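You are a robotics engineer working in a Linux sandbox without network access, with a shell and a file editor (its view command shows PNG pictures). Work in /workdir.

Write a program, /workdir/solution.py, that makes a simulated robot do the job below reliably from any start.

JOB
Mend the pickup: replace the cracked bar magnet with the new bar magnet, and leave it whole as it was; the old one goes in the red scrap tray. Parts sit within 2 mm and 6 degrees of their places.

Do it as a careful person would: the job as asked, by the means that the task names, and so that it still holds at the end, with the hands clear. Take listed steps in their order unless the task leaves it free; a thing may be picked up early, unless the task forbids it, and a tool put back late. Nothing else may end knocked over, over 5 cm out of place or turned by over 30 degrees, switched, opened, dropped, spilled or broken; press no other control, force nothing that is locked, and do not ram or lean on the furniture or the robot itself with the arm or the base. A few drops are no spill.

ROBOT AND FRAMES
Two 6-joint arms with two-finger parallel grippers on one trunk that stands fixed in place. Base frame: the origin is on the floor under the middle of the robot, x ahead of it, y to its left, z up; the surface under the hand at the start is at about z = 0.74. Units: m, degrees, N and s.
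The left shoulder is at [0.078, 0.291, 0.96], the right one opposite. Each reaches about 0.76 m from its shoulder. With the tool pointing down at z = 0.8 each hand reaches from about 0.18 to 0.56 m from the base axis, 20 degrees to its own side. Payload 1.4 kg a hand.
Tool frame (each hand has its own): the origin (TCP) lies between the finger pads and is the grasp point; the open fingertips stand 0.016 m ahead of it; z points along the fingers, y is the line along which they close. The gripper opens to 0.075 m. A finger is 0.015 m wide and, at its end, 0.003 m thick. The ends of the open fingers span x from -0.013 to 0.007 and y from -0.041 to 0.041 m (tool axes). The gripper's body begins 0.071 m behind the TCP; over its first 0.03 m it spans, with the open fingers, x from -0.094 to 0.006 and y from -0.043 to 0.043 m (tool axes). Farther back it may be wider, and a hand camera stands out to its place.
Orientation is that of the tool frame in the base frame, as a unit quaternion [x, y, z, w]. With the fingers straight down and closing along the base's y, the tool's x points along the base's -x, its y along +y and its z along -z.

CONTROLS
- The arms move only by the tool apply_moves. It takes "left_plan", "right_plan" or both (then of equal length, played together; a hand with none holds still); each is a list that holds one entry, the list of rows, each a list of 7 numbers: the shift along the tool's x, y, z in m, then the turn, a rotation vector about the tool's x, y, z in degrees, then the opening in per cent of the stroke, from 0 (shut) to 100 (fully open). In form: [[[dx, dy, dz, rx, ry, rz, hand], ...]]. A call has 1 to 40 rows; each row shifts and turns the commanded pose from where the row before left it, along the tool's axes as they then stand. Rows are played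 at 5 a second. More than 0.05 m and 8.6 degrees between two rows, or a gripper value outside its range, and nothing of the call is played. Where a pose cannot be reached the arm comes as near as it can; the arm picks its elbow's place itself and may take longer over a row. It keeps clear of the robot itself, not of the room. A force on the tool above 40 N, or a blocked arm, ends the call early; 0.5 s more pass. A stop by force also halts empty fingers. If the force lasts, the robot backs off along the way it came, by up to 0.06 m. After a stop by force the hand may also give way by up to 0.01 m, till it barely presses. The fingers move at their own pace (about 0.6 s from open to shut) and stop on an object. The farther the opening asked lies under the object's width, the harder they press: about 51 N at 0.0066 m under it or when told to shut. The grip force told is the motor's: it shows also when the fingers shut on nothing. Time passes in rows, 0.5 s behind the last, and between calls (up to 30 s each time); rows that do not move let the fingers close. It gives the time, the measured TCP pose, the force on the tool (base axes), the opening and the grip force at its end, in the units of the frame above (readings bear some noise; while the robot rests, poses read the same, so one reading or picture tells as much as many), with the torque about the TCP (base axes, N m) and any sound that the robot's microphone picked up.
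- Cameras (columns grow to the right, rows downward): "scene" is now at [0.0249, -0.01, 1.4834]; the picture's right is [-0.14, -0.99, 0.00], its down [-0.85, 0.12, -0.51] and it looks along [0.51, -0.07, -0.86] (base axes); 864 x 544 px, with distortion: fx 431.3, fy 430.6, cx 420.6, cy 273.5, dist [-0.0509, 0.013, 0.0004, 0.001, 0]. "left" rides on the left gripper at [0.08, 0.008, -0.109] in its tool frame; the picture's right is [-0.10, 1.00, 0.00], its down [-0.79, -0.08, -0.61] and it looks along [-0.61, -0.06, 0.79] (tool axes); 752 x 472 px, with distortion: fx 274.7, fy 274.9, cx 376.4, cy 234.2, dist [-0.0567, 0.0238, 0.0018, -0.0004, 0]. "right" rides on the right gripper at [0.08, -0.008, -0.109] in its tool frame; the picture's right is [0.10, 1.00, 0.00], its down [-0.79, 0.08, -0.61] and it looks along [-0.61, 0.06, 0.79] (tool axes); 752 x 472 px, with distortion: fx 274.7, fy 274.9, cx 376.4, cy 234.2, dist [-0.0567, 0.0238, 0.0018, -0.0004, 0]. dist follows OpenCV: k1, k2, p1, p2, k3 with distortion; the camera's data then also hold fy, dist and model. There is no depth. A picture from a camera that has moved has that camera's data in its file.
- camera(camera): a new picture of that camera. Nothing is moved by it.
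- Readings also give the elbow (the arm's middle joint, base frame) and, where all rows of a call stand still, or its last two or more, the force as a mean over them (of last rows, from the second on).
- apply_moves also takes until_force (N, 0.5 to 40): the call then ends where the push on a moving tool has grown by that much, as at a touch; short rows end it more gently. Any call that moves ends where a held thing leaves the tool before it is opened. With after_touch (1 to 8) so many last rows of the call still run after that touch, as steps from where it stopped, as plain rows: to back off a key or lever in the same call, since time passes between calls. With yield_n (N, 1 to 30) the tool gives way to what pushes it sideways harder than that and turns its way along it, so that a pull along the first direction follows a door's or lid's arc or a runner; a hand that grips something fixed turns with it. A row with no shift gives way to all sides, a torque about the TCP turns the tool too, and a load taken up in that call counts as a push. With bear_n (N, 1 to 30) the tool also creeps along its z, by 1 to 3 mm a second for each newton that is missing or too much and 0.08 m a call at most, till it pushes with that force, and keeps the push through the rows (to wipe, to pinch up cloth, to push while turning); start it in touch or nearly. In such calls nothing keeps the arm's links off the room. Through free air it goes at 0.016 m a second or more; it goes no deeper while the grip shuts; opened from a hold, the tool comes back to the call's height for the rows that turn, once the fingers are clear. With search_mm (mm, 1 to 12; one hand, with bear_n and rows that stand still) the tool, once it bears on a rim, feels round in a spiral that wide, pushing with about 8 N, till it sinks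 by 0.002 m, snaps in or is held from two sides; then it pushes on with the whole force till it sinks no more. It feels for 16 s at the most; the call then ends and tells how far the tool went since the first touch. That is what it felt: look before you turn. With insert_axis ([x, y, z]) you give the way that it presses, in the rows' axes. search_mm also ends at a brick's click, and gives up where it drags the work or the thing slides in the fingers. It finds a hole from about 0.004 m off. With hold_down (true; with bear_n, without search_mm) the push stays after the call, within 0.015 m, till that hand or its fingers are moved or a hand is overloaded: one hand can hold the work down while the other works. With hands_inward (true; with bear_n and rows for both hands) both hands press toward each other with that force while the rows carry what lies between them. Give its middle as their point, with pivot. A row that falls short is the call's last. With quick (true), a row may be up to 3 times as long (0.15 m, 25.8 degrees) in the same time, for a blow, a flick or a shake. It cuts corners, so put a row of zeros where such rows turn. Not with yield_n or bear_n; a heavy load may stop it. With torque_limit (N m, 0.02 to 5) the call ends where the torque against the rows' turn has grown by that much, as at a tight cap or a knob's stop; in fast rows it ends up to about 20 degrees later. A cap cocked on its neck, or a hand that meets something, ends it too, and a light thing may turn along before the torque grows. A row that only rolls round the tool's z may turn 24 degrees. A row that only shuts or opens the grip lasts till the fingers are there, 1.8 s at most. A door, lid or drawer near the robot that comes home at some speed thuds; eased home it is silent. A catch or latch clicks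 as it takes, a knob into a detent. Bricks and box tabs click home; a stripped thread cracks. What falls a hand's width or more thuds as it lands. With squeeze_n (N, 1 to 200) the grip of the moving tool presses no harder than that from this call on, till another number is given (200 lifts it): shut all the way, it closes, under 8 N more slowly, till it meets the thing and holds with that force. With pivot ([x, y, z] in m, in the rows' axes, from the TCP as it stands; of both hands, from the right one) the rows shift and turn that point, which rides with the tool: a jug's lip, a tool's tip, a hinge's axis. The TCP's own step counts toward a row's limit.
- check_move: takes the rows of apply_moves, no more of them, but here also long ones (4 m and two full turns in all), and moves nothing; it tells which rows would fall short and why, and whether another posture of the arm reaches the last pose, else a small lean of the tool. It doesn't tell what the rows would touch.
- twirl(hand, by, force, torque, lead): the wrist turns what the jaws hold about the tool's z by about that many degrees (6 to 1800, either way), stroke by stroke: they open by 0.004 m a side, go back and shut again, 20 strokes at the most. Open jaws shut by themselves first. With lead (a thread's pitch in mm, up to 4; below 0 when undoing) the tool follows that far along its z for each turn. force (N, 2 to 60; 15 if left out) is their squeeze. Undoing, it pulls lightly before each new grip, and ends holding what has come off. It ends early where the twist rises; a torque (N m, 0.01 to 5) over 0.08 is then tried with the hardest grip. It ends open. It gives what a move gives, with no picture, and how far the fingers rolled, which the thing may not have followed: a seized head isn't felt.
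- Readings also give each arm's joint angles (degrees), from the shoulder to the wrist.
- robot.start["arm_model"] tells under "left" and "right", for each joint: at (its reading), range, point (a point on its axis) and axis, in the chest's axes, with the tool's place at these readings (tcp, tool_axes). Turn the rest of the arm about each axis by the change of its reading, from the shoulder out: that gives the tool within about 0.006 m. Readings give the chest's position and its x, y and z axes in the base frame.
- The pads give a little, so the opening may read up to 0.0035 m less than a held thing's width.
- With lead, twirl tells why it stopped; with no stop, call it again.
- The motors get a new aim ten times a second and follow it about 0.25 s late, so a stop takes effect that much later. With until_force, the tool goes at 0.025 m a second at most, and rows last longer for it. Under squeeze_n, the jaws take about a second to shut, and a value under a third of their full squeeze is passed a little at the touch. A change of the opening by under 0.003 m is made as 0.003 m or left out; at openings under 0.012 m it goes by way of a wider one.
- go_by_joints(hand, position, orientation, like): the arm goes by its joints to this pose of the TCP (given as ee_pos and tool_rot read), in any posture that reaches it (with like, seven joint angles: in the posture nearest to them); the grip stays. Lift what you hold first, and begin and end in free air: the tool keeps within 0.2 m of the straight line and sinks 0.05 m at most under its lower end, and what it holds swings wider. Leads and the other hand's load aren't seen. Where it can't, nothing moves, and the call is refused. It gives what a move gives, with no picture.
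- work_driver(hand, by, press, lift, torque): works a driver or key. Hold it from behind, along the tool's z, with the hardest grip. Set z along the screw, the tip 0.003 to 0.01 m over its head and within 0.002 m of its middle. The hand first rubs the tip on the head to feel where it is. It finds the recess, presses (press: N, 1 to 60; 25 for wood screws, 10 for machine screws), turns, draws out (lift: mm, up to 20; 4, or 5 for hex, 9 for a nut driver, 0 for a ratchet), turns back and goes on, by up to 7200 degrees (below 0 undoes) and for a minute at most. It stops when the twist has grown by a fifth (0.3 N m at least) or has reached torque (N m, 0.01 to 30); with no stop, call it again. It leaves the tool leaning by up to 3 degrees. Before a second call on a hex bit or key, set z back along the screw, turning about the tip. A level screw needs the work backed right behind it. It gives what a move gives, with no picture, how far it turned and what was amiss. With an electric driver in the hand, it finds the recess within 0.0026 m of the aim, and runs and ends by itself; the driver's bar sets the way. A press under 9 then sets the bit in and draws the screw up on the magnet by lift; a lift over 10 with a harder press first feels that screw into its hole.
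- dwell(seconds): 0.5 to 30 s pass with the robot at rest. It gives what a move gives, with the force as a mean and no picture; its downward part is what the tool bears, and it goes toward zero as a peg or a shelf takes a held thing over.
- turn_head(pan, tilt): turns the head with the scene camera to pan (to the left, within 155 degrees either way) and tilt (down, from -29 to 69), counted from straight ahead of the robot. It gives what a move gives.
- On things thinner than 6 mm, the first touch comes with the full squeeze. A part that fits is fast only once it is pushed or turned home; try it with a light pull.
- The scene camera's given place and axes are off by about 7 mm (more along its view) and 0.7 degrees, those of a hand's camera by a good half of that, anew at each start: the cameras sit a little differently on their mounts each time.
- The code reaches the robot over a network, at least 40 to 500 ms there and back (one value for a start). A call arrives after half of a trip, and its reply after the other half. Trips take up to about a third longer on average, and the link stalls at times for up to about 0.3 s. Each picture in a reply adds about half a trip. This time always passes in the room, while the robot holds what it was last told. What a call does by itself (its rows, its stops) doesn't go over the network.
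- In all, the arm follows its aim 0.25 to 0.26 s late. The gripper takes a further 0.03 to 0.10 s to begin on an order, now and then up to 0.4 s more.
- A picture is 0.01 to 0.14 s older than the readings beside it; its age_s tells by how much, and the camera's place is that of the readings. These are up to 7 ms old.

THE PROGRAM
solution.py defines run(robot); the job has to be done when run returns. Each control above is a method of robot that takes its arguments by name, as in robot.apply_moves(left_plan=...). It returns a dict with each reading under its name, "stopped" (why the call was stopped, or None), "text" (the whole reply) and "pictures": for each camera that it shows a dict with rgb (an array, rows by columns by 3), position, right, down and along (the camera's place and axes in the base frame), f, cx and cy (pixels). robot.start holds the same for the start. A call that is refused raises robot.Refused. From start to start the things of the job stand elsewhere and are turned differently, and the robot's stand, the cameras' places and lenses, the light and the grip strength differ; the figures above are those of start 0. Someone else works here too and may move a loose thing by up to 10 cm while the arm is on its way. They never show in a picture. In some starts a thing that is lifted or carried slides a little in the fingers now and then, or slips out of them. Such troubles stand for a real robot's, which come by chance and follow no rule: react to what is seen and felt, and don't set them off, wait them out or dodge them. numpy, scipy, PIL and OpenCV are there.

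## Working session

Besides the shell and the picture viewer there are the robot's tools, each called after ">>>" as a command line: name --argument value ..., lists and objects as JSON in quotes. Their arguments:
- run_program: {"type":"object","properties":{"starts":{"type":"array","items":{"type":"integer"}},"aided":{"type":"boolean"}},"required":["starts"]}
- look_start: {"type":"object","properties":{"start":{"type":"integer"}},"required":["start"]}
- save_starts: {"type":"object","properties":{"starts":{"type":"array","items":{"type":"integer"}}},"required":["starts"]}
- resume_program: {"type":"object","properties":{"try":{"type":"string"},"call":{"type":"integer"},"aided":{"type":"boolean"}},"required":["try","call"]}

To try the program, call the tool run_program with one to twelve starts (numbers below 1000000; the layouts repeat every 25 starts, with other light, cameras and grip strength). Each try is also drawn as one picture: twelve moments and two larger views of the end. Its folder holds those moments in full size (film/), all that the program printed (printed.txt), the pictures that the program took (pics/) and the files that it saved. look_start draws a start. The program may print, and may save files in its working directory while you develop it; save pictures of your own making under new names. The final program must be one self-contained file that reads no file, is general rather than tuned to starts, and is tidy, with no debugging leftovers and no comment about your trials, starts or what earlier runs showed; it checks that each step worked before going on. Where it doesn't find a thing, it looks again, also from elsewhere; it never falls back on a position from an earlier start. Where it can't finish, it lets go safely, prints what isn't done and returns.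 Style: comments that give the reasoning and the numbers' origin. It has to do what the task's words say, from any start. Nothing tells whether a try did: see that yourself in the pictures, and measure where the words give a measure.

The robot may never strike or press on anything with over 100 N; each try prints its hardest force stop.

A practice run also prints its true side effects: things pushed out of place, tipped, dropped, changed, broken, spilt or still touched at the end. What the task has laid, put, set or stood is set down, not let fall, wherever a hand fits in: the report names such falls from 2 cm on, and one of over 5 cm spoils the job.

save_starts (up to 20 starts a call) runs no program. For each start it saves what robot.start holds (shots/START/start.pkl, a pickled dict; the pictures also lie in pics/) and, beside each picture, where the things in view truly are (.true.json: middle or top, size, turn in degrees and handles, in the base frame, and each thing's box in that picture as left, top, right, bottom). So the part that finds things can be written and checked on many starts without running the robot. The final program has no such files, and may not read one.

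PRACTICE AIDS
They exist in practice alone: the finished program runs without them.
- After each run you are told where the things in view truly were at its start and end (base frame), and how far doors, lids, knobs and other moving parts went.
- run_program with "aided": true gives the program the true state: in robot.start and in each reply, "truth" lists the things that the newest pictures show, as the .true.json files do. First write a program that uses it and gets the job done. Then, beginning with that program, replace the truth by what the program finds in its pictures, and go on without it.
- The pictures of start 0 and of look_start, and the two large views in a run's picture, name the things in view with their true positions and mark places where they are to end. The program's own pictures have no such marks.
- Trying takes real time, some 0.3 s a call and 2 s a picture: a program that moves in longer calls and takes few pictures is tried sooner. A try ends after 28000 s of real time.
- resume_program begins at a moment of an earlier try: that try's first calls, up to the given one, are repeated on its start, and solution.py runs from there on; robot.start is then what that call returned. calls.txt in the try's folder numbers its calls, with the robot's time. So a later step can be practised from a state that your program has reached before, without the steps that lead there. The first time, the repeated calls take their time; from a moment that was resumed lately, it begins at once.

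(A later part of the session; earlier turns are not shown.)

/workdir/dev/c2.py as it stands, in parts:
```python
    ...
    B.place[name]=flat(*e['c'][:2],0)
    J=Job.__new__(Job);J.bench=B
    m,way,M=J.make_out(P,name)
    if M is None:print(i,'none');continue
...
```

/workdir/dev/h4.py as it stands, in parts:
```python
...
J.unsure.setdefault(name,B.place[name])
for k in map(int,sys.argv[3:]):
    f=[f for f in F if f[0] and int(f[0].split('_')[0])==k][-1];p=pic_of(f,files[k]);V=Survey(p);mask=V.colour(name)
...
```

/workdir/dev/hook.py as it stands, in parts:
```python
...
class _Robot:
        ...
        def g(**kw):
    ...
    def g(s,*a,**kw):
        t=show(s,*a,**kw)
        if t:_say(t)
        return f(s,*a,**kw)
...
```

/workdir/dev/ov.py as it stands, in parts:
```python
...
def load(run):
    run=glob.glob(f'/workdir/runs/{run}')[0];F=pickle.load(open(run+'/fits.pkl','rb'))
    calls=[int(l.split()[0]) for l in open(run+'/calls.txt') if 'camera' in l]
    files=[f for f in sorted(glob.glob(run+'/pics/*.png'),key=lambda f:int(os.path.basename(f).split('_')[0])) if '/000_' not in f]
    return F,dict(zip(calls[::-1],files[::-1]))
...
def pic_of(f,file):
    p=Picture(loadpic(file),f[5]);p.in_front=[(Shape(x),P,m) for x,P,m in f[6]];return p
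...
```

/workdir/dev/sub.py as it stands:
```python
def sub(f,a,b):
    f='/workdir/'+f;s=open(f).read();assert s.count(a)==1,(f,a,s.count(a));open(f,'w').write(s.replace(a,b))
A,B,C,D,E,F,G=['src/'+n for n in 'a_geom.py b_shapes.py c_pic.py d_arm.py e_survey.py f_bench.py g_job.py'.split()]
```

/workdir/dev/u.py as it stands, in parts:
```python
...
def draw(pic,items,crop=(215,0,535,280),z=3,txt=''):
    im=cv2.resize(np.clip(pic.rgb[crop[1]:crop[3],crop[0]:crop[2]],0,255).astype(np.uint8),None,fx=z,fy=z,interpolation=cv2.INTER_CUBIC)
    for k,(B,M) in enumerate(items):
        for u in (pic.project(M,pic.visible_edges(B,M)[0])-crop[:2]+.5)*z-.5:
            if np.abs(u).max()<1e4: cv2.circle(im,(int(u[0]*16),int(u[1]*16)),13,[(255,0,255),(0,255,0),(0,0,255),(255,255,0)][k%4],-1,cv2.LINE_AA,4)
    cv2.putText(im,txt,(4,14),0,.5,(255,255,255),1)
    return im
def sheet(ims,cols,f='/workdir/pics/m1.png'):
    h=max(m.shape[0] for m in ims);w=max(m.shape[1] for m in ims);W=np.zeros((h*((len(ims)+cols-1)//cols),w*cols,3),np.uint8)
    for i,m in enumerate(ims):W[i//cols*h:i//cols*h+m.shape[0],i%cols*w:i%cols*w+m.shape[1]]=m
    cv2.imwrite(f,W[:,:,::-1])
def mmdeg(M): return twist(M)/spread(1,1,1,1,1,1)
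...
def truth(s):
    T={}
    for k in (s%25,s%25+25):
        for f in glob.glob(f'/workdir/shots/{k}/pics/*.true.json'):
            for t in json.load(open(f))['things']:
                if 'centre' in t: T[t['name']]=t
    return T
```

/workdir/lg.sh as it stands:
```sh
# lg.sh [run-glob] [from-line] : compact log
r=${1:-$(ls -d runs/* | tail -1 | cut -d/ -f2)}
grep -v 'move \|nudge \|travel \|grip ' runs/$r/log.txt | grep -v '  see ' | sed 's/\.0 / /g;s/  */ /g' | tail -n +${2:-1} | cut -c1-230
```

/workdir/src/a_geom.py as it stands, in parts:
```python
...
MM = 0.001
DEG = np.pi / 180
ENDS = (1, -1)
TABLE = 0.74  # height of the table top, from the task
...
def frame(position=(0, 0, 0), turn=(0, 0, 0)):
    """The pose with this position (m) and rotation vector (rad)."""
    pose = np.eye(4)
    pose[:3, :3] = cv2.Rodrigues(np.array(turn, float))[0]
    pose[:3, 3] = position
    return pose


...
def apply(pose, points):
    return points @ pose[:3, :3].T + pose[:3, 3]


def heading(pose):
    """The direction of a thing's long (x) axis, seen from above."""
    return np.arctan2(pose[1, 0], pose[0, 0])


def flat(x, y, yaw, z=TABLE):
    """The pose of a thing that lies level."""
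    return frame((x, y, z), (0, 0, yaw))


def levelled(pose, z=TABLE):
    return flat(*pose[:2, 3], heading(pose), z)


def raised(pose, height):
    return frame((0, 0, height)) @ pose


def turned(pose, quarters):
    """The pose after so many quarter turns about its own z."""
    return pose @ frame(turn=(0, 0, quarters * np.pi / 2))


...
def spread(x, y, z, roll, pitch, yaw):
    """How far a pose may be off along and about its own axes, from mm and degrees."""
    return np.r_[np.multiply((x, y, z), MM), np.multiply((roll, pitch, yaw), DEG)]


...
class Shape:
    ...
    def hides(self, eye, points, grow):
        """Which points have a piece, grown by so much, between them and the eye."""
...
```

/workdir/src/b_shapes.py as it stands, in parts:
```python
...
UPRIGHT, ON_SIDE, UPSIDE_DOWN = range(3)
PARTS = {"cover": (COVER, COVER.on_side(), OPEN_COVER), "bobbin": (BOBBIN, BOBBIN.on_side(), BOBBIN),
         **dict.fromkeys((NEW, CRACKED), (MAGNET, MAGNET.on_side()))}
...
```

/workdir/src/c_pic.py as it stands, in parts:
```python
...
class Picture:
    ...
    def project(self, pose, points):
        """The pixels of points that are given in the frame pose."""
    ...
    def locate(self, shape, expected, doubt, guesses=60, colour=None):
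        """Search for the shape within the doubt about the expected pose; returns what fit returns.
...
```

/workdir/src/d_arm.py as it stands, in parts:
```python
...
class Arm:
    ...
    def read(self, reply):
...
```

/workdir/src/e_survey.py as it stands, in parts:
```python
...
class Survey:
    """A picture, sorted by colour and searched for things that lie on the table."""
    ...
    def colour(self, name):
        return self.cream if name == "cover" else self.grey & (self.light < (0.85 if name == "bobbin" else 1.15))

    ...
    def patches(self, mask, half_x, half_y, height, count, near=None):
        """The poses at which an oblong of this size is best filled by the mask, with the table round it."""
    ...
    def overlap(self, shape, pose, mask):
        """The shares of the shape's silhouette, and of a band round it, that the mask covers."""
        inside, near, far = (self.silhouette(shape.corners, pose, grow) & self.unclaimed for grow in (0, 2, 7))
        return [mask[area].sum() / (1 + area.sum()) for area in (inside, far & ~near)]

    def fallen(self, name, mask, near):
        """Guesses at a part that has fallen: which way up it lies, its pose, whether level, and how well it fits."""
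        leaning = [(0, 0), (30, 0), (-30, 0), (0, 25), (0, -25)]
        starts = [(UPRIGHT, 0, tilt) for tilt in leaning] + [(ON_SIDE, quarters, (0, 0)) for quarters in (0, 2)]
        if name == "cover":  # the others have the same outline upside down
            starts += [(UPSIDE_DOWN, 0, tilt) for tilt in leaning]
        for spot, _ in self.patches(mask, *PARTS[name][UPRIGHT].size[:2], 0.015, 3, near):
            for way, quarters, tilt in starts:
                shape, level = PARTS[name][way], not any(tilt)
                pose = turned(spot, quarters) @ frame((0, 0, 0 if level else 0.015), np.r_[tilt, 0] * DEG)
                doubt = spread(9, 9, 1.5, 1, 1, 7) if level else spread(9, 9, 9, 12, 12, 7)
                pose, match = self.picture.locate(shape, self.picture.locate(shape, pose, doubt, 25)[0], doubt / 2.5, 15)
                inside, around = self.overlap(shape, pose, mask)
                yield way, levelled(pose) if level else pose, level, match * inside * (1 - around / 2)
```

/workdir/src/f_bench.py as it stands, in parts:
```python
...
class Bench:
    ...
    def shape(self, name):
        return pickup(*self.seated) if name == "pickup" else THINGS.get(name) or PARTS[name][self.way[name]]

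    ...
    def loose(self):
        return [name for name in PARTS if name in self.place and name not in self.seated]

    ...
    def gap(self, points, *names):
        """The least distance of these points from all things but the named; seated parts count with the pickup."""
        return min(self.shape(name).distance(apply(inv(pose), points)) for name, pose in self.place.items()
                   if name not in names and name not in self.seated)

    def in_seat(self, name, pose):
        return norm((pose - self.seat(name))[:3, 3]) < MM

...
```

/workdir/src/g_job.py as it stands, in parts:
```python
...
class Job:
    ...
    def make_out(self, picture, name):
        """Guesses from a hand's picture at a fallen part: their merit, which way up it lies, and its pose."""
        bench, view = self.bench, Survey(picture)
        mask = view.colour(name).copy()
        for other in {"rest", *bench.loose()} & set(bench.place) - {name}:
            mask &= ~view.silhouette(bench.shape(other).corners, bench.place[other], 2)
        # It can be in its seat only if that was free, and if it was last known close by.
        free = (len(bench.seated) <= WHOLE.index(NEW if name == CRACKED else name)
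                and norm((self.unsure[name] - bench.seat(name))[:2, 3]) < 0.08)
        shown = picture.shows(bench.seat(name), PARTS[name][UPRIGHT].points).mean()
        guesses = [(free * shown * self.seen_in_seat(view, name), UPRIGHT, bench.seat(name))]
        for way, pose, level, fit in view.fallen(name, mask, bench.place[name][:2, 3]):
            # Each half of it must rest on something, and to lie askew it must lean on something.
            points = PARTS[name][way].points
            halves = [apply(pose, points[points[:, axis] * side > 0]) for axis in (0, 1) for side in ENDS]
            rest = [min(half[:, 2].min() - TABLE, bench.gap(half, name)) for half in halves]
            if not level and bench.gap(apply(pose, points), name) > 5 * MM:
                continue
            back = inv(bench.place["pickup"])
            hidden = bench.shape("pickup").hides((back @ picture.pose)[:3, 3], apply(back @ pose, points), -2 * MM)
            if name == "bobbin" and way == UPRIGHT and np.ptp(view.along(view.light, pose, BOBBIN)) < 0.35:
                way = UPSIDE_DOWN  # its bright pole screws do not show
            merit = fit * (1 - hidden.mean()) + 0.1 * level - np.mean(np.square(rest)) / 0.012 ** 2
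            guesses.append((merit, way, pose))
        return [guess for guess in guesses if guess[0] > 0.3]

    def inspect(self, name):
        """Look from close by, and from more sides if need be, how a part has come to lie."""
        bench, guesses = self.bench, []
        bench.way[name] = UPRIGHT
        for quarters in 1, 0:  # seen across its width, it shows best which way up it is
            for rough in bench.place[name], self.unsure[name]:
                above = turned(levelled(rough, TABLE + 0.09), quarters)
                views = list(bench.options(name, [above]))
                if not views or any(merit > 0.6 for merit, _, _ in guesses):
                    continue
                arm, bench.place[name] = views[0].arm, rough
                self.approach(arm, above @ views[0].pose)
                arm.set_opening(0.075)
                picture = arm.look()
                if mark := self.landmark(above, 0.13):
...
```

```bash
cd /workdir; sh lg.sh 058_start135 | grep -v 'ODD' | sed 's/body 0 0 0; pickup.*rest[^;]*;//' | cut -c1-170 | head -40; python3 dev/ov.py 058_start135 2 1 220:0,0,752,400 258:0,0,752,400 2>&1 | tail -1
```

```text
217 0 INSPECT bobbin 555.4 220.3 740 0 0 -60.5
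220 484 in seat bobbin 0.66
220 484 MADE OUT bobbin merit 0.66 way 0 544 135.7 776 0 0 -90 TRUE 540 213 z 20 yaw -94 tilt 22.0
220 484 TRANSFER bobbin -> pickup
220 484 PICK bobbin left lean 30 ends False off 0 way 0 at 544 135.7 776 0 0 -90.0
231 513 TROUBLE the left hand does not see the pickup where it was
231 513 steer -6 -0.5 h27 y-0.4 | 0.6 -0.4 h25 y-0.3 | 2.8 -0.6 h14 y0 m0.48 tilt -0.1 -1 elbow 50
236 525 SURVEY  new magnet 544 136 -90; bobbin 544 136 -90; cover 450 260 -90; sill 541 137 -90
236 525 TRANSFER bobbin -> pickup
236 525 PICK bobbin left lean 25 ends False off 0 way 0 at 544 135.7 776 0 0 -90.0
249 558 TROUBLE the left hand does not see the pickup where it was
249 558 steer 0.9 -1.1 h29 y-0.5 | 0.5 0.6 h23 y0.2 | 0.9 0.6 h17 y0.3 | -0 0.7 h14 y-0.1 m0.45 tilt -0.5 -0.4 elbow 47
254 571 SURVEY  new magnet 544 136 -90; bobbin 555 220 -62; cover 450 260 -90; sill 541 137 -90
254 571 INSPECT bobbin 555.4 220.3 740 0 0 -62.4
257 585 in seat bobbin 0.30
257 585 MADE OUT bobbin merit 0.00 way 0 0 0 0 0 0 0 TRUE 540 213 z 20 yaw -94 tilt 22.0
260 593 in seat bobbin 0.25
260 593 MADE OUT bobbin merit 0.39 way 0 544.1 219.6 748.8 -18.4 -11.7 -90.4 TRUE 540 213 z 20 yaw -94 tilt 22.0
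263 604 in seat bobbin 0.21
263 604 MADE OUT bobbin merit 0.00 way 0 0 0 0 0 0 0 TRUE 540 213 z 20 yaw -94 tilt 22.0
266 610 in seat bobbin 0.19
266 610 MADE OUT bobbin merit 0.00 way 0 0 0 0 0 0 0 TRUE 540 213 z 20 yaw -94 tilt 22.0
266 610 TRANSFER bobbin -> table
266 610 PICK bobbin left lean 10 ends False off 0 way 0 at 544.1 219.6 748.8 -18.4 -11.7 -90.4
278 640 steer -2.6 2.9 h24 y0.5 | -1.2 -0.2 h23 y-0.3 | 0.3 0.7 h17 y-0.2 | -2 0.3 h7 y0.1 m0.88 tilt 0.3 0.3 elbow 56
290 663 LAY 470 400 740 -0 -0 -90.7
301 687 TRANSFER bobbin -> pickup
301 687 PICK bobbin left lean 15 ends False off 0 way 0 at 466.3 398.2 740 -0 -0 -90.4
311 711 steer -0.5 -0.4 h25 y0.1 | -3.2 -0 h18 y-0.1 | 0.7 1.8 h9 y-0.1 m0.71 tilt -0.4 0 elbow 82
319 725 INSERT
322 734 SLID 1.9 -0.2 -1.9 -0.2 -1.3 0.3 0.81 TRUE 546 131 z 79 yaw -88 tilt 4.0
330 746 steer -7.8 -1 h26 y-0.1 | 0.1 0.8 h21 y-0.1 | 0.8 -0.3 h17 y-0 | -0.2 -0.3 h6 y0.2 m0.71 tilt -0 -0.7 elbow 34
334 754 LANDED 0.8 0.3 -2 0.3 0.1 -0.1 TRUE 545 131 z 42 yaw -90 tilt 0.0
338 761 in seat bobbin 0.86
338 761 TRANSFER cover -> pickup
338 761 PICK cover left lean 25 ends False off 0 way 0 at 450 259.8 740 -0 -0 -90.4
347 777 steer -1.1 1 h22 y0.1 | 0.8 -0.4 h15 y-0.1 | -1 0.6 h4 y-0.1 m0.75 tilt -0.1 2.3 elbow 93
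357 792 INSERT
374 821 steer -3.9 -0.7 h30 y-0.4 | -0.6 -0.8 h30 y0 | 1.7 0.6 h24 y0.1 | -0.3 1.4 h23 y0.3 | 0.9 0.5 h20 y0.3 | 1.6 -0.1 h14 y0.1 | -0.4 -0.4 h9 y0.1 m0.65 tilt 0.2 -0.6
380 833 LANDED 0.3 0.5 0.6 0.9 0.6 -0.3 TRUE 545 130 z 41 yaw -90 tilt 1.0
KeyError: 258
```

```bash
cd /workdir; cat > dev/h5.py <<'E'
# h5.py run state-call picture-call... : fit started at the true pose
exec(open('/workdir/dev/h4.py').read().split("for k in map")[0])
T=pickle.load(open(f'/workdir/runs/{run}/truth.pkl','rb'))
for k in map(int,sys.argv[3:]):
    f=[f for f in F if f[0] and int(f[0].split('_')[0])==k][-1];p=pic_of(f,files[k]);V=Survey(p);mask=V.colour(name)
    G=sorted(V.fallen(name,mask,B.place[name][:2,3]),key=lambda g:-g[3])
    print(k,'patches',[(mmdeg(s)[[0,1,5]].round(),round(float(v),2)) for s,v in V.patches(mask,*PARTS[name][0].size[:2],.015,3,B.place[name][:2,3])])
    for way,pose,level,fit in G[:3]:
        points=PARTS[name][way].points;halves=[apply(pose,points[points[:,a]*s>0]) for a in(0,1) for s in ENDS]
        rest=[min(h[:,2].min()-TABLE,B.gap(h,name)) for h in halves];back=inv(B.place['pickup'])
        hid=B.shape('pickup').hides((back@p.pose)[:3,3],apply(back@pose,points),-2*MM)
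        print('  ',way,level,'%.2f'%fit,mmdeg(pose),np.array(V.overlap(PARTS[name][way],pose,mask)),np.array(rest)/MM,'%.2f'%hid.mean())
    M=G[0][1];u,v=p.project(M,np.zeros((1,3)))[0].astype(int).clip([100,100],[650,370])
    ims.append(draw(p,[(PARTS[name][G[0][0]],M)],(u-100,v-100,u+100,v+100),2,str(k)))
    m=cv2.resize(mask[v-100:v+100,u-100:u+100].astype(np.uint8)*255,None,fx=2,fy=2);ims.append(np.dstack([m]*3))
sheet(ims,4)
E
python3 dev/h5.py 058_start135 254 257 260 263 266
```

```text
257 patches [(array([546.00, 220.00, -72.00]), 0.7), (array([554.00, 180.00, -78.00]), 0.37), (array([562.00, 120.00, -84.00]), 0.36)]
   0 False 0.48 [545.92 217.08 747.27   4.77 -26.21 -83.55] [  0.75   0.08] [ -7.30  -5.29  -2.73  -7.30] 0.11
   0 False 0.43 [545.14 216.67 746.97  -4.26  17.63 -66.71] [  0.81   0.08] [ -7.31   4.23  -6.57  -7.31] 0.26
   0 False 0.40 [538.51 211.89 757.37 -15.92   1.07 -84.45] [  0.68   0.07] [ -5.40   5.43  -5.40  -3.72] 0.06
260 patches [(array([544.00, 228.00, -66.00]), 0.61), (array([560.00, 126.00, -78.00]), 0.43), (array([558.00, 190.00, -72.00]), 0.36)]
   0 False 0.50 [544.15 219.62 748.80 -18.38 -11.71 -90.41] [  0.69   0.13] [ -1.73  -4.52  -4.52  -4.09] 0.00
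   0 False 0.49 [546.56 221.02 745.46 -15.08 -12.78 -88.64] [  0.70   0.13] [ -3.60  -6.82  -6.82  -6.65] 0.04
   0 False 0.42 [554.03 227.26 735.24  -0.89 -19.80 -82.84] [  0.71   0.12] [ -7.14 -15.61 -14.44 -15.61] 0.16
263 patches [(array([542.00, 106.00, -84.00]), 0.35), (array([538.00, 152.00, -84.00]), 0.28)]
   0 False 0.27 [541.55 122.35 759.09 -20.11  20.44 -88.17] [  0.35   0.00] [ -4.60  -5.35  -4.60  -5.35] 0.61
   0 False 0.25 [542.02 139.19 759.34 -13.72  14.33 -89.00] [  0.36   0.17] [ -5.45  -4.92  -3.32  -5.45] 0.54
   0 False 0.24 [544.03 143.13 761.82  -1.00   1.20 -89.81] [  0.37   0.18] [ -5.68  -5.56  -5.65  -5.68] 0.50
266 patches [(array([542.00, 104.00, -84.00]), 0.36), (array([542.00, 148.00, -78.00]), 0.27)]
   0 False 0.32 [541.81 114.48 743.32  37.80 -42.37 -81.05] [  0.46   0.10] [ -7.95  -9.67  -6.95  -9.67] 0.99
   0 False 0.27 [541.94 123.92 758.89 -13.48  16.43 -88.66] [  0.36   0.03] [ -4.79  -5.26  -4.24  -5.26] 0.66
   0 False 0.26 [545.82 137.62 758.83  16.81 -15.11 -89.01] [  0.37   0.16] [ -5.39  -5.61  -5.61  -3.52] 0.74
```

View /workdir/pics/m1.png

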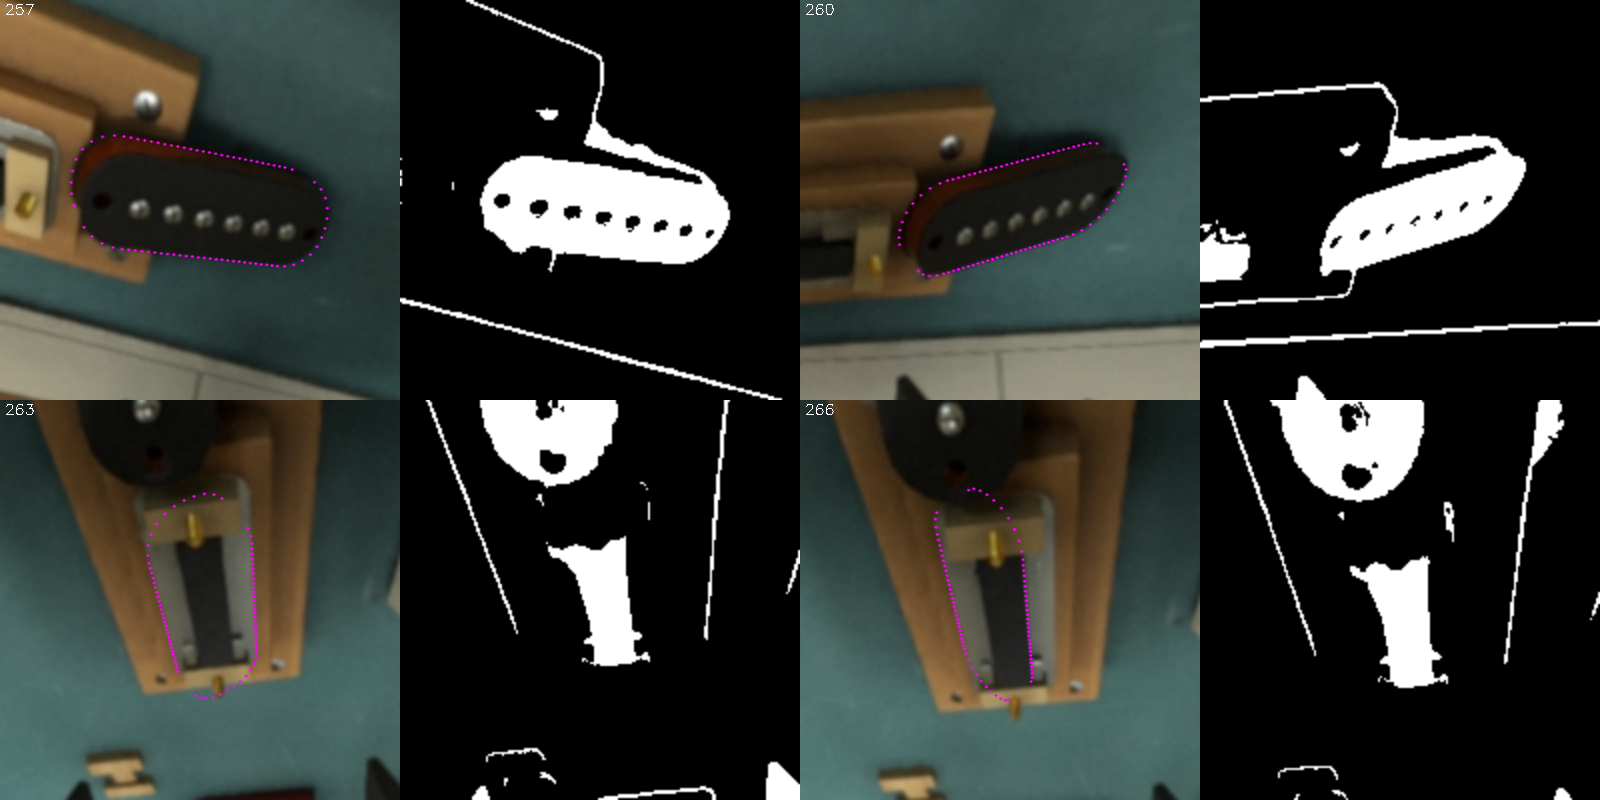

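```bash
cd /workdir; cat > /tmp/e7.py <<'E'
exec(open('/workdir/dev/sub.py').read())
sub(G,'''        bench, guesses = self.bench, []
        bench.way[name] = UPRIGHT
''','''        bench, guesses = self.bench, []
        bench.way[name], places = UPRIGHT, (bench.place[name], self.unsure[name])
''')
sub(G,'''            for rough in bench.place[name], self.unsure[name]:
''','''            for rough in places:
''')
sub('dev/c2.py',"J.bench=B\n    m,way,M=J.make_out(P,name)","J.bench=B;J.unsure={name:B.place[name]}\n    m,way,M=max(J.make_out(P,name),key=lambda g:g[0],default=(0,0,None))")
E
python3 /tmp/e7.py; cat dev/dd.py; time python3 dev/c2.py > /tmp/c2_a.txt; paste - - < /tmp/c2_a.txt | cut -c1-150
```

```text
# the staged drops of run 048: head and hand picture, registered on the true pickup
exec(open('/workdir/dev/u.py').read())
def drops():
    if os.path.exists('/workdir/dev/drops.pkl'):return pickle.load(open('/workdir/dev/drops.pkl','rb'))
    out=[]
    for d in sorted(glob.glob('/workdir/runs/048_*')):
        s=int(d.split('start')[1]);T=truth(s);pk=flat(*T['pickup cover']['centre'][:2],T['pickup cover']['yaw']*DEG)
        fs=sorted(glob.glob(d+'/pics/*.png'));sc=[i for i,f in enumerate(fs) if 'scene' in f]
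        for k,L in enumerate(l for l in open(d+'/log.txt',errors='ignore') if ' DROP ' in l):
            w=L.split('TRUE')[1].split();c=np.array([float(w[0]),float(w[1]),740+float(w[3])])*MM
            if c[2]<.7 or (s==7 and k==1):continue
            e=dict(s=s,k=k,c=c,yaw=float(w[5]),tilt=float(w[7]),pk=pk,T=T)
            for key,f in(('hand',fs[sc[2+k]-1]),('head',fs[sc[2+k]])):
                P=Picture(loadpic(f));pose,m=P.locate(PICKUP[2-k],pk,spread(14,14,12,3,3,3) if key=='hand' else spread(8,8,6,.7,.7,1),150)
                e[key]=(f,pk@inv(pose)@P.pose,m)
            out.append(e)
    pickle.dump(out,open('/workdir/dev/drops.pkl','wb'));return out
def getpic(e,key):return Picture(loadpic(e[key][0]),e[key][1])
0 0 c 0.93 d [-1  1  0] yaw 0 way 1 tilt 0/90 4s	1 0 b 0.93 d [-1  0  0] yaw -0 way 2 tilt 0/180 2s
2 0 m 0.75 d [ 1 -1  0] yaw -2 way 0 tilt 0/180 2s	3 1 c 0.89 d [0 1 0] yaw 0 way 2 tilt 0/180 4s
4 1 b 0.99 d [-1  0  0] yaw 0 way 2 tilt 0/180 2s	5 1 m 0.40 d [ 26 -11 -15] yaw -84 way 1 tilt 0/41 2s
6 11 c 0.39 d [-3 -3 -7] yaw -0 way 0 tilt 20/35 4s	7 2 c 0.82 d [-1  0  0] yaw -1 way 0 tilt 34/34 4s
8 24 c 0.71 d [-5 -6 -3] yaw -0 way 1 tilt 0/133 4s	9 24 b 0.58 d [0 1 0] yaw 0 way 0 tilt 0/0 2s
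10 24 m 0.67 d [ 0 -1  0] yaw 3 way 0 tilt 0/0 2s	11 3 c 0.96 d [0 1 0] yaw -0 way 2 tilt 0/180 4s
12 3 b 0.89 d [0 1 0] yaw 0 way 2 tilt 0/180 2s	13 3 m 1.05 d [ 0 -1  0] yaw -0 way 0 tilt 0/0 2s
14 4 c 0.83 d [0 1 0] yaw -0 way 2 tilt 0/180 4s	15 4 b 0.96 d [-1  0  0] yaw -0 way 2 tilt 0/180 2s
16 4 m 0.66 d [0 1 3] yaw -2 way 0 tilt 26/11 2s	17 5 c 0.78 d [0 0 0] yaw -0 way 2 tilt 0/180 4s
18 5 b 0.85 d [0 0 0] yaw 0 way 2 tilt 0/180 2s	19 5 m 0.88 d [ 0 -1  0] yaw -1 way 0 tilt 0/180 2s
20 6 c 0.85 d [0 1 0] yaw 0 way 2 tilt 0/180 4s	21 6 b 0.58 d [-1  0  0] yaw 0 way 2 tilt 0/180 2s
22 6 m 0.93 d [ 0 -1  0] yaw -0 way 0 tilt 10/180 2s	23 8 c 0.84 d [-1  1  0] yaw 0 way 2 tilt 0/180 4s
24 8 b 0.71 d [0 0 0] yaw -0 way 0 tilt 0/0 2s	25 8 m 0.96 d [ 0 -1  0] yaw 1 way 0 tilt 0/0 2s
26 9 c 0.99 d [0 1 0] yaw -0 way 1 tilt 0/90 4s	27 9 b 0.82 d [0 1 0] yaw 0 way 0 tilt 0/0 2s
28 none	
real	1m22.240s
user	1m25.301s
sys	0m0.408s
```

```bash
cd /workdir; cp -r src /tmp/src_before_settle; cat > /tmp/e8.py <<'E'
exec(open('/workdir/dev/sub.py').read())
s=open('/workdir/'+E).read()
a=s.index('    def fallen(self');b=s.index('\n\n',s.index('yield way',a))
s=s[:a]+'''    def fallen(self, name, mask, near, settled):
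        """Guesses at a part that has fallen: which way up it lies, its pose, and how well that fits.

        An outline hardly tells a part's tilt and distance, so these are taken from how it would come to rest."""
        # Only the cover has another outline when it is upside down.
        starts = [(UPRIGHT, 0), (ON_SIDE, 0), (ON_SIDE, 2)] + [(UPSIDE_DOWN, 0)] * (name == "cover")
        for spot, _ in self.patches(mask, *PARTS[name][UPRIGHT].size[:2], 0.015, 3, near):
            for way, quarters in starts:
                shape, level = PARTS[name][way], turned(spot, quarters)
                for doubt in spread(9, 9, 1.5, 1, 1, 7), spread(3.6, 3.6, 0.6, 0.4, 0.4, 3):
                    level, match = self.picture.locate(shape, level, doubt, 20)
                fits = [(levelled(level), match)]
                for pose in turned(spot, quarters), level:
                    for doubt in spread(9, 9, 5, 8, 8, 10), spread(4, 4, 2, 4, 4, 4), spread(2, 2, 1, 2, 2, 2):
                        pose, match = self.picture.locate(shape, settled(shape, pose), doubt, 20)
                    fits.append((pose, match))
                for pose, match in fits:
                    inside, around = self.overlap(shape, pose, mask)
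                    yield way, pose, pose is fits[0][0], match * inside * (1 - around / 2)'''+s[b:]
open('/workdir/'+E,'w').write(s)
sub(F,'''    def in_seat(self, name, pose):
''','''    def settler(self, name):
        """A function that lets a shape down onto the other things where it is, tilting so as to lie lowest."""
        heights = np.zeros(np.multiply(Survey.SIZE, 2), np.float32)  # over the table, in cells of 1 mm
        for other in {"pickup", "tray", "rest", *self.loose()} & set(self.place) - {name}:
            for _, top, edges in sorted(self.shape(other).pieces, key=lambda piece: piece[1][0, 2]):
                top = apply(self.place[other], top)
                if "hollow" not in edges and np.ptp(top[:, 2]) < MM:
                    cells = ((top[:, :2] - Survey.ORIGIN) / MM).round().astype(np.int32)
                    cv2.fillConvexPoly(heights, cells[:, ::-1].copy(), float(top[0, 2] - TABLE))
        angles = np.arange(-48, 49, 3) * DEG
        tilts = Rotation.from_rotvec([(roll, pitch, 0) for roll in angles for pitch in angles]).as_matrix()

        def settled(shape, pose):
            middle = shape.size * (0, 0, 0.5)
            spot = flat(*apply(pose, middle)[:2], heading(pose))
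            points = (shape.points - middle) @ (spot[:3, :3] @ tilts).transpose(0, 2, 1)
            cells = ((points[..., :2] + spot[:2, 3] - Survey.ORIGIN) / MM).round().astype(int)
            lifts = (heights[tuple(np.clip(cells, 0, np.subtract(heights.shape, 1)).T)].T - points[..., 2]).max(1)
            spot[:3, :3] = spot[:3, :3] @ tilts[lifts.argmin()]
            return raised(spot, lifts.min()) @ frame(-middle)

        return settled

    def in_seat(self, name, pose):
''')
sub(G,"view.fallen(name, mask, bench.place[name][:2, 3])","view.fallen(name, mask, bench.place[name][:2, 3], bench.settler(name))")
sub('dev/h4.py',"V.fallen(name,mask,B.place[name][:2,3])","V.fallen(name,mask,B.place[name][:2,3],B.settler(name))")
sub('dev/h5.py',"V.fallen(name,mask,B.place[name][:2,3])","V.fallen(name,mask,B.place[name][:2,3],B.settler(name))")
E
python3 /tmp/e8.py; (python3 dev/h4.py 057_start135 217 220 317 320 326 | grep best; python3 dev/h4.py 058_start135 254 257 260 | grep best) & time python3 dev/c2.py > /tmp/c2_b.txt; wait; paste - - < /tmp/c2_b.txt | cut -c1-150
```

```text
  best 0.66 0 [544.03 135.71 776.00   0.00   0.00 -89.97]
  best 0.46 0 [541.20 216.75 752.37 -20.52 -12.05 -91.86]
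  best 0.39 0 [540.97 216.76 752.73 -20.20 -12.02 -91.40]
  best 0.66 0 [539.56 216.49 754.37 -15.67 -18.49 -92.09]
  best 0.43 0 [540.96 217.79 752.32 -20.23 -14.31 -91.84]
  best 0.43 0 [541.17 219.15 752.50 -21.62 -13.75 -93.49]
0 0 c 0.92 d [-1  1  0] yaw 0 way 1 tilt 0/90 6s	1 0 b 0.92 d [-1  0  0] yaw -0 way 2 tilt 0/180 3s
2 0 m 0.75 d [ 1 -1  0] yaw -2 way 0 tilt 0/180 3s	3 1 c 0.89 d [0 1 0] yaw 0 way 2 tilt 0/180 6s
4 1 b 0.99 d [-1  0  0] yaw 0 way 2 tilt 0/180 3s	5 1 m 0.40 d [ 26 -11 -15] yaw -84 way 1 tilt 0/41 3s
6 11 c 0.82 d [-1  0  0] yaw 0 way 0 tilt 36/35 6s	7 2 c 0.82 d [-1  0  0] yaw -1 way 0 tilt 34/34 6s
8 24 c 0.71 d [-5 -6 -3] yaw -0 way 1 tilt 0/133 6s	9 24 b 0.58 d [0 1 0] yaw 0 way 0 tilt 0/0 3s
10 24 m 0.67 d [ 0 -1  0] yaw 3 way 0 tilt 0/0 3s	11 3 c 0.97 d [0 1 0] yaw -0 way 2 tilt 0/180 6s
12 3 b 0.89 d [0 1 0] yaw 0 way 2 tilt 0/180 3s	13 3 m 1.05 d [ 0 -1  0] yaw -0 way 0 tilt 0/0 3s
14 4 c 0.83 d [0 1 0] yaw -0 way 2 tilt 0/180 6s	15 4 b 0.95 d [-1  0  0] yaw -0 way 2 tilt 0/180 3s
16 4 m 0.47 d [ 1 -1 -3] yaw 1 way 0 tilt 33/11 3s	17 5 c 0.78 d [0 0 0] yaw -0 way 2 tilt 0/180 6s
18 5 b 0.86 d [0 0 0] yaw 0 way 2 tilt 0/180 3s	19 5 m 0.88 d [ 0 -1  0] yaw -1 way 0 tilt 0/180 3s
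20 6 c 0.86 d [0 1 0] yaw 0 way 2 tilt 0/180 6s	21 6 b 0.58 d [-1  0  0] yaw 0 way 2 tilt 0/180 3s
22 6 m 0.81 d [0 0 3] yaw -0 way 1 tilt 51/180 3s	23 8 c 0.85 d [-1  1  0] yaw 0 way 2 tilt 0/180 6s
24 8 b 0.71 d [0 0 0] yaw -0 way 0 tilt 0/0 4s	25 8 m 0.97 d [ 0 -1  0] yaw 1 way 0 tilt 0/0 3s
26 9 c 0.98 d [0 1 0] yaw -0 way 1 tilt 0/90 6s	27 9 b 0.82 d [0 1 0] yaw 0 way 0 tilt 0/0 3s
28 none	
real	2m5.357s
user	2m49.442s
sys	0m0.891s
```

```bash
cd /workdir; wc -l src/*.py; diff -u /tmp/src_before_settle/e_survey.py src/e_survey.py; diff -u /tmp/src_before_settle/f_bench.py src/f_bench.py; diff -rq /tmp/src_before_settle src
```

```text
  146 src/a_geom.py
   66 src/b_shapes.py
  174 src/c_pic.py
  247 src/d_arm.py
  138 src/e_survey.py
  240 src/f_bench.py
  555 src/g_job.py
 1566 total
--- /tmp/src_before_settle/e_survey.py	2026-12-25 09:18:20.841720849 +0000
+++ src/e_survey.py	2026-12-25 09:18:20.854748409 +0000
@@ -115,19 +115,24 @@
         inside, near, far = (self.silhouette(shape.corners, pose, grow) & self.unclaimed for grow in (0, 2, 7))
         return [mask[area].sum() / (1 + area.sum()) for area in (inside, far & ~near)]
 
-    def fallen(self, name, mask, near):
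-        """Guesses at a part that has fallen: which way up it lies, its pose, whether level, and how well it fits."""
-        leaning = [(0, 0), (30, 0), (-30, 0), (0, 25), (0, -25)]
-        starts = [(UPRIGHT, 0, tilt) for tilt in leaning] + [(ON_SIDE, quarters, (0, 0)) for quarters in (0, 2)]
-        if name == "cover":  # the others have the same outline upside down
-            starts += [(UPSIDE_DOWN, 0, tilt) for tilt in leaning]
+    def fallen(self, name, mask, near, settled):
+        """Guesses at a part that has fallen: which way up it lies, its pose, and how well that fits.
+
+        An outline hardly tells a part's tilt and distance, so these are taken from how it would come to rest."""
+        # Only the cover has another outline when it is upside down.
+        starts = [(UPRIGHT, 0), (ON_SIDE, 0), (ON_SIDE, 2)] + [(UPSIDE_DOWN, 0)] * (name == "cover")
         for spot, _ in self.patches(mask, *PARTS[name][UPRIGHT].size[:2], 0.015, 3, near):
-            for way, quarters, tilt in starts:
-                shape, level = PARTS[name][way], not any(tilt)
-                pose = turned(spot, quarters) @ frame((0, 0, 0 if level else 0.015), np.r_[tilt, 0] * DEG)
-                doubt = spread(9, 9, 1.5, 1, 1, 7) if level else spread(9, 9, 9, 12, 12, 7)
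-                pose, match = self.picture.locate(shape, self.picture.locate(shape, pose, doubt, 25)[0], doubt / 2.5, 15)
-                inside, around = self.overlap(shape, pose, mask)
-                yield way, levelled(pose) if level else pose, level, match * inside * (1 - around / 2)
+            for way, quarters in starts:
+                shape, level = PARTS[name][way], turned(spot, quarters)
+                for doubt in spread(9, 9, 1.5, 1, 1, 7), spread(3.6, 3.6, 0.6, 0.4, 0.4, 3):
+                    level, match = self.picture.locate(shape, level, doubt, 20)
+                fits = [(levelled(level), match)]
+                for pose in turned(spot, quarters), level:
+                    for doubt in spread(9, 9, 5, 8, 8, 10), spread(4, 4, 2, 4, 4, 4), spread(2, 2, 1, 2, 2, 2):
+                        pose, match = self.picture.locate(shape, settled(shape, pose), doubt, 20)
+                    fits.append((pose, match))
+                for pose, match in fits:
+                    inside, around = self.overlap(shape, pose, mask)
+                    yield way, pose, pose is fits[0][0], match * inside * (1 - around / 2)
 
 
--- /tmp/src_before_settle/f_bench.py	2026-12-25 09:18:20.841513289 +0000
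+++ src/f_bench.py	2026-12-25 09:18:20.854904469 +0000
@@ -68,6 +68,29 @@
         return min(self.shape(name).distance(apply(inv(pose), points)) for name, pose in self.place.items()
                    if name not in names and name not in self.seated)
 
+    def settler(self, name):
+        """A function that lets a shape down onto the other things where it is, tilting so as to lie lowest."""
+        heights = np.zeros(np.multiply(Survey.SIZE, 2), np.float32)  # over the table, in cells of 1 mm
+        for other in {"pickup", "tray", "rest", *self.loose()} & set(self.place) - {name}:
+            for _, top, edges in sorted(self.shape(other).pieces, key=lambda piece: piece[1][0, 2]):
+                top = apply(self.place[other], top)
+                if "hollow" not in edges and np.ptp(top[:, 2]) < MM:
+                    cells = ((top[:, :2] - Survey.ORIGIN) / MM).round().astype(np.int32)
+                    cv2.fillConvexPoly(heights, cells[:, ::-1].copy(), float(top[0, 2] - TABLE))
+        angles = np.arange(-48, 49, 3) * DEG
+        tilts = Rotation.from_rotvec([(roll, pitch, 0) for roll in angles for pitch in angles]).as_matrix()
+
+        def settled(shape, pose):
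+            middle = shape.size * (0, 0, 0.5)
+            spot = flat(*apply(pose, middle)[:2], heading(pose))
+            points = (shape.points - middle) @ (spot[:3, :3] @ tilts).transpose(0, 2, 1)
+            cells = ((points[..., :2] + spot[:2, 3] - Survey.ORIGIN) / MM).round().astype(int)
+            lifts = (heights[tuple(np.clip(cells, 0, np.subtract(heights.shape, 1)).T)].T - points[..., 2]).max(1)
+            spot[:3, :3] = spot[:3, :3] @ tilts[lifts.argmin()]
+            return raised(spot, lifts.min()) @ frame(-middle)
+
+        return settled
+
     def in_seat(self, name, pose):
         return norm((pose - self.seat(name))[:3, 3]) < MM
 
Files /tmp/src_before_settle/e_survey.py and src/e_survey.py differ
Files /tmp/src_before_settle/f_bench.py and src/f_bench.py differ
Files /tmp/src_before_settle/g_job.py and src/g_job.py differ
```

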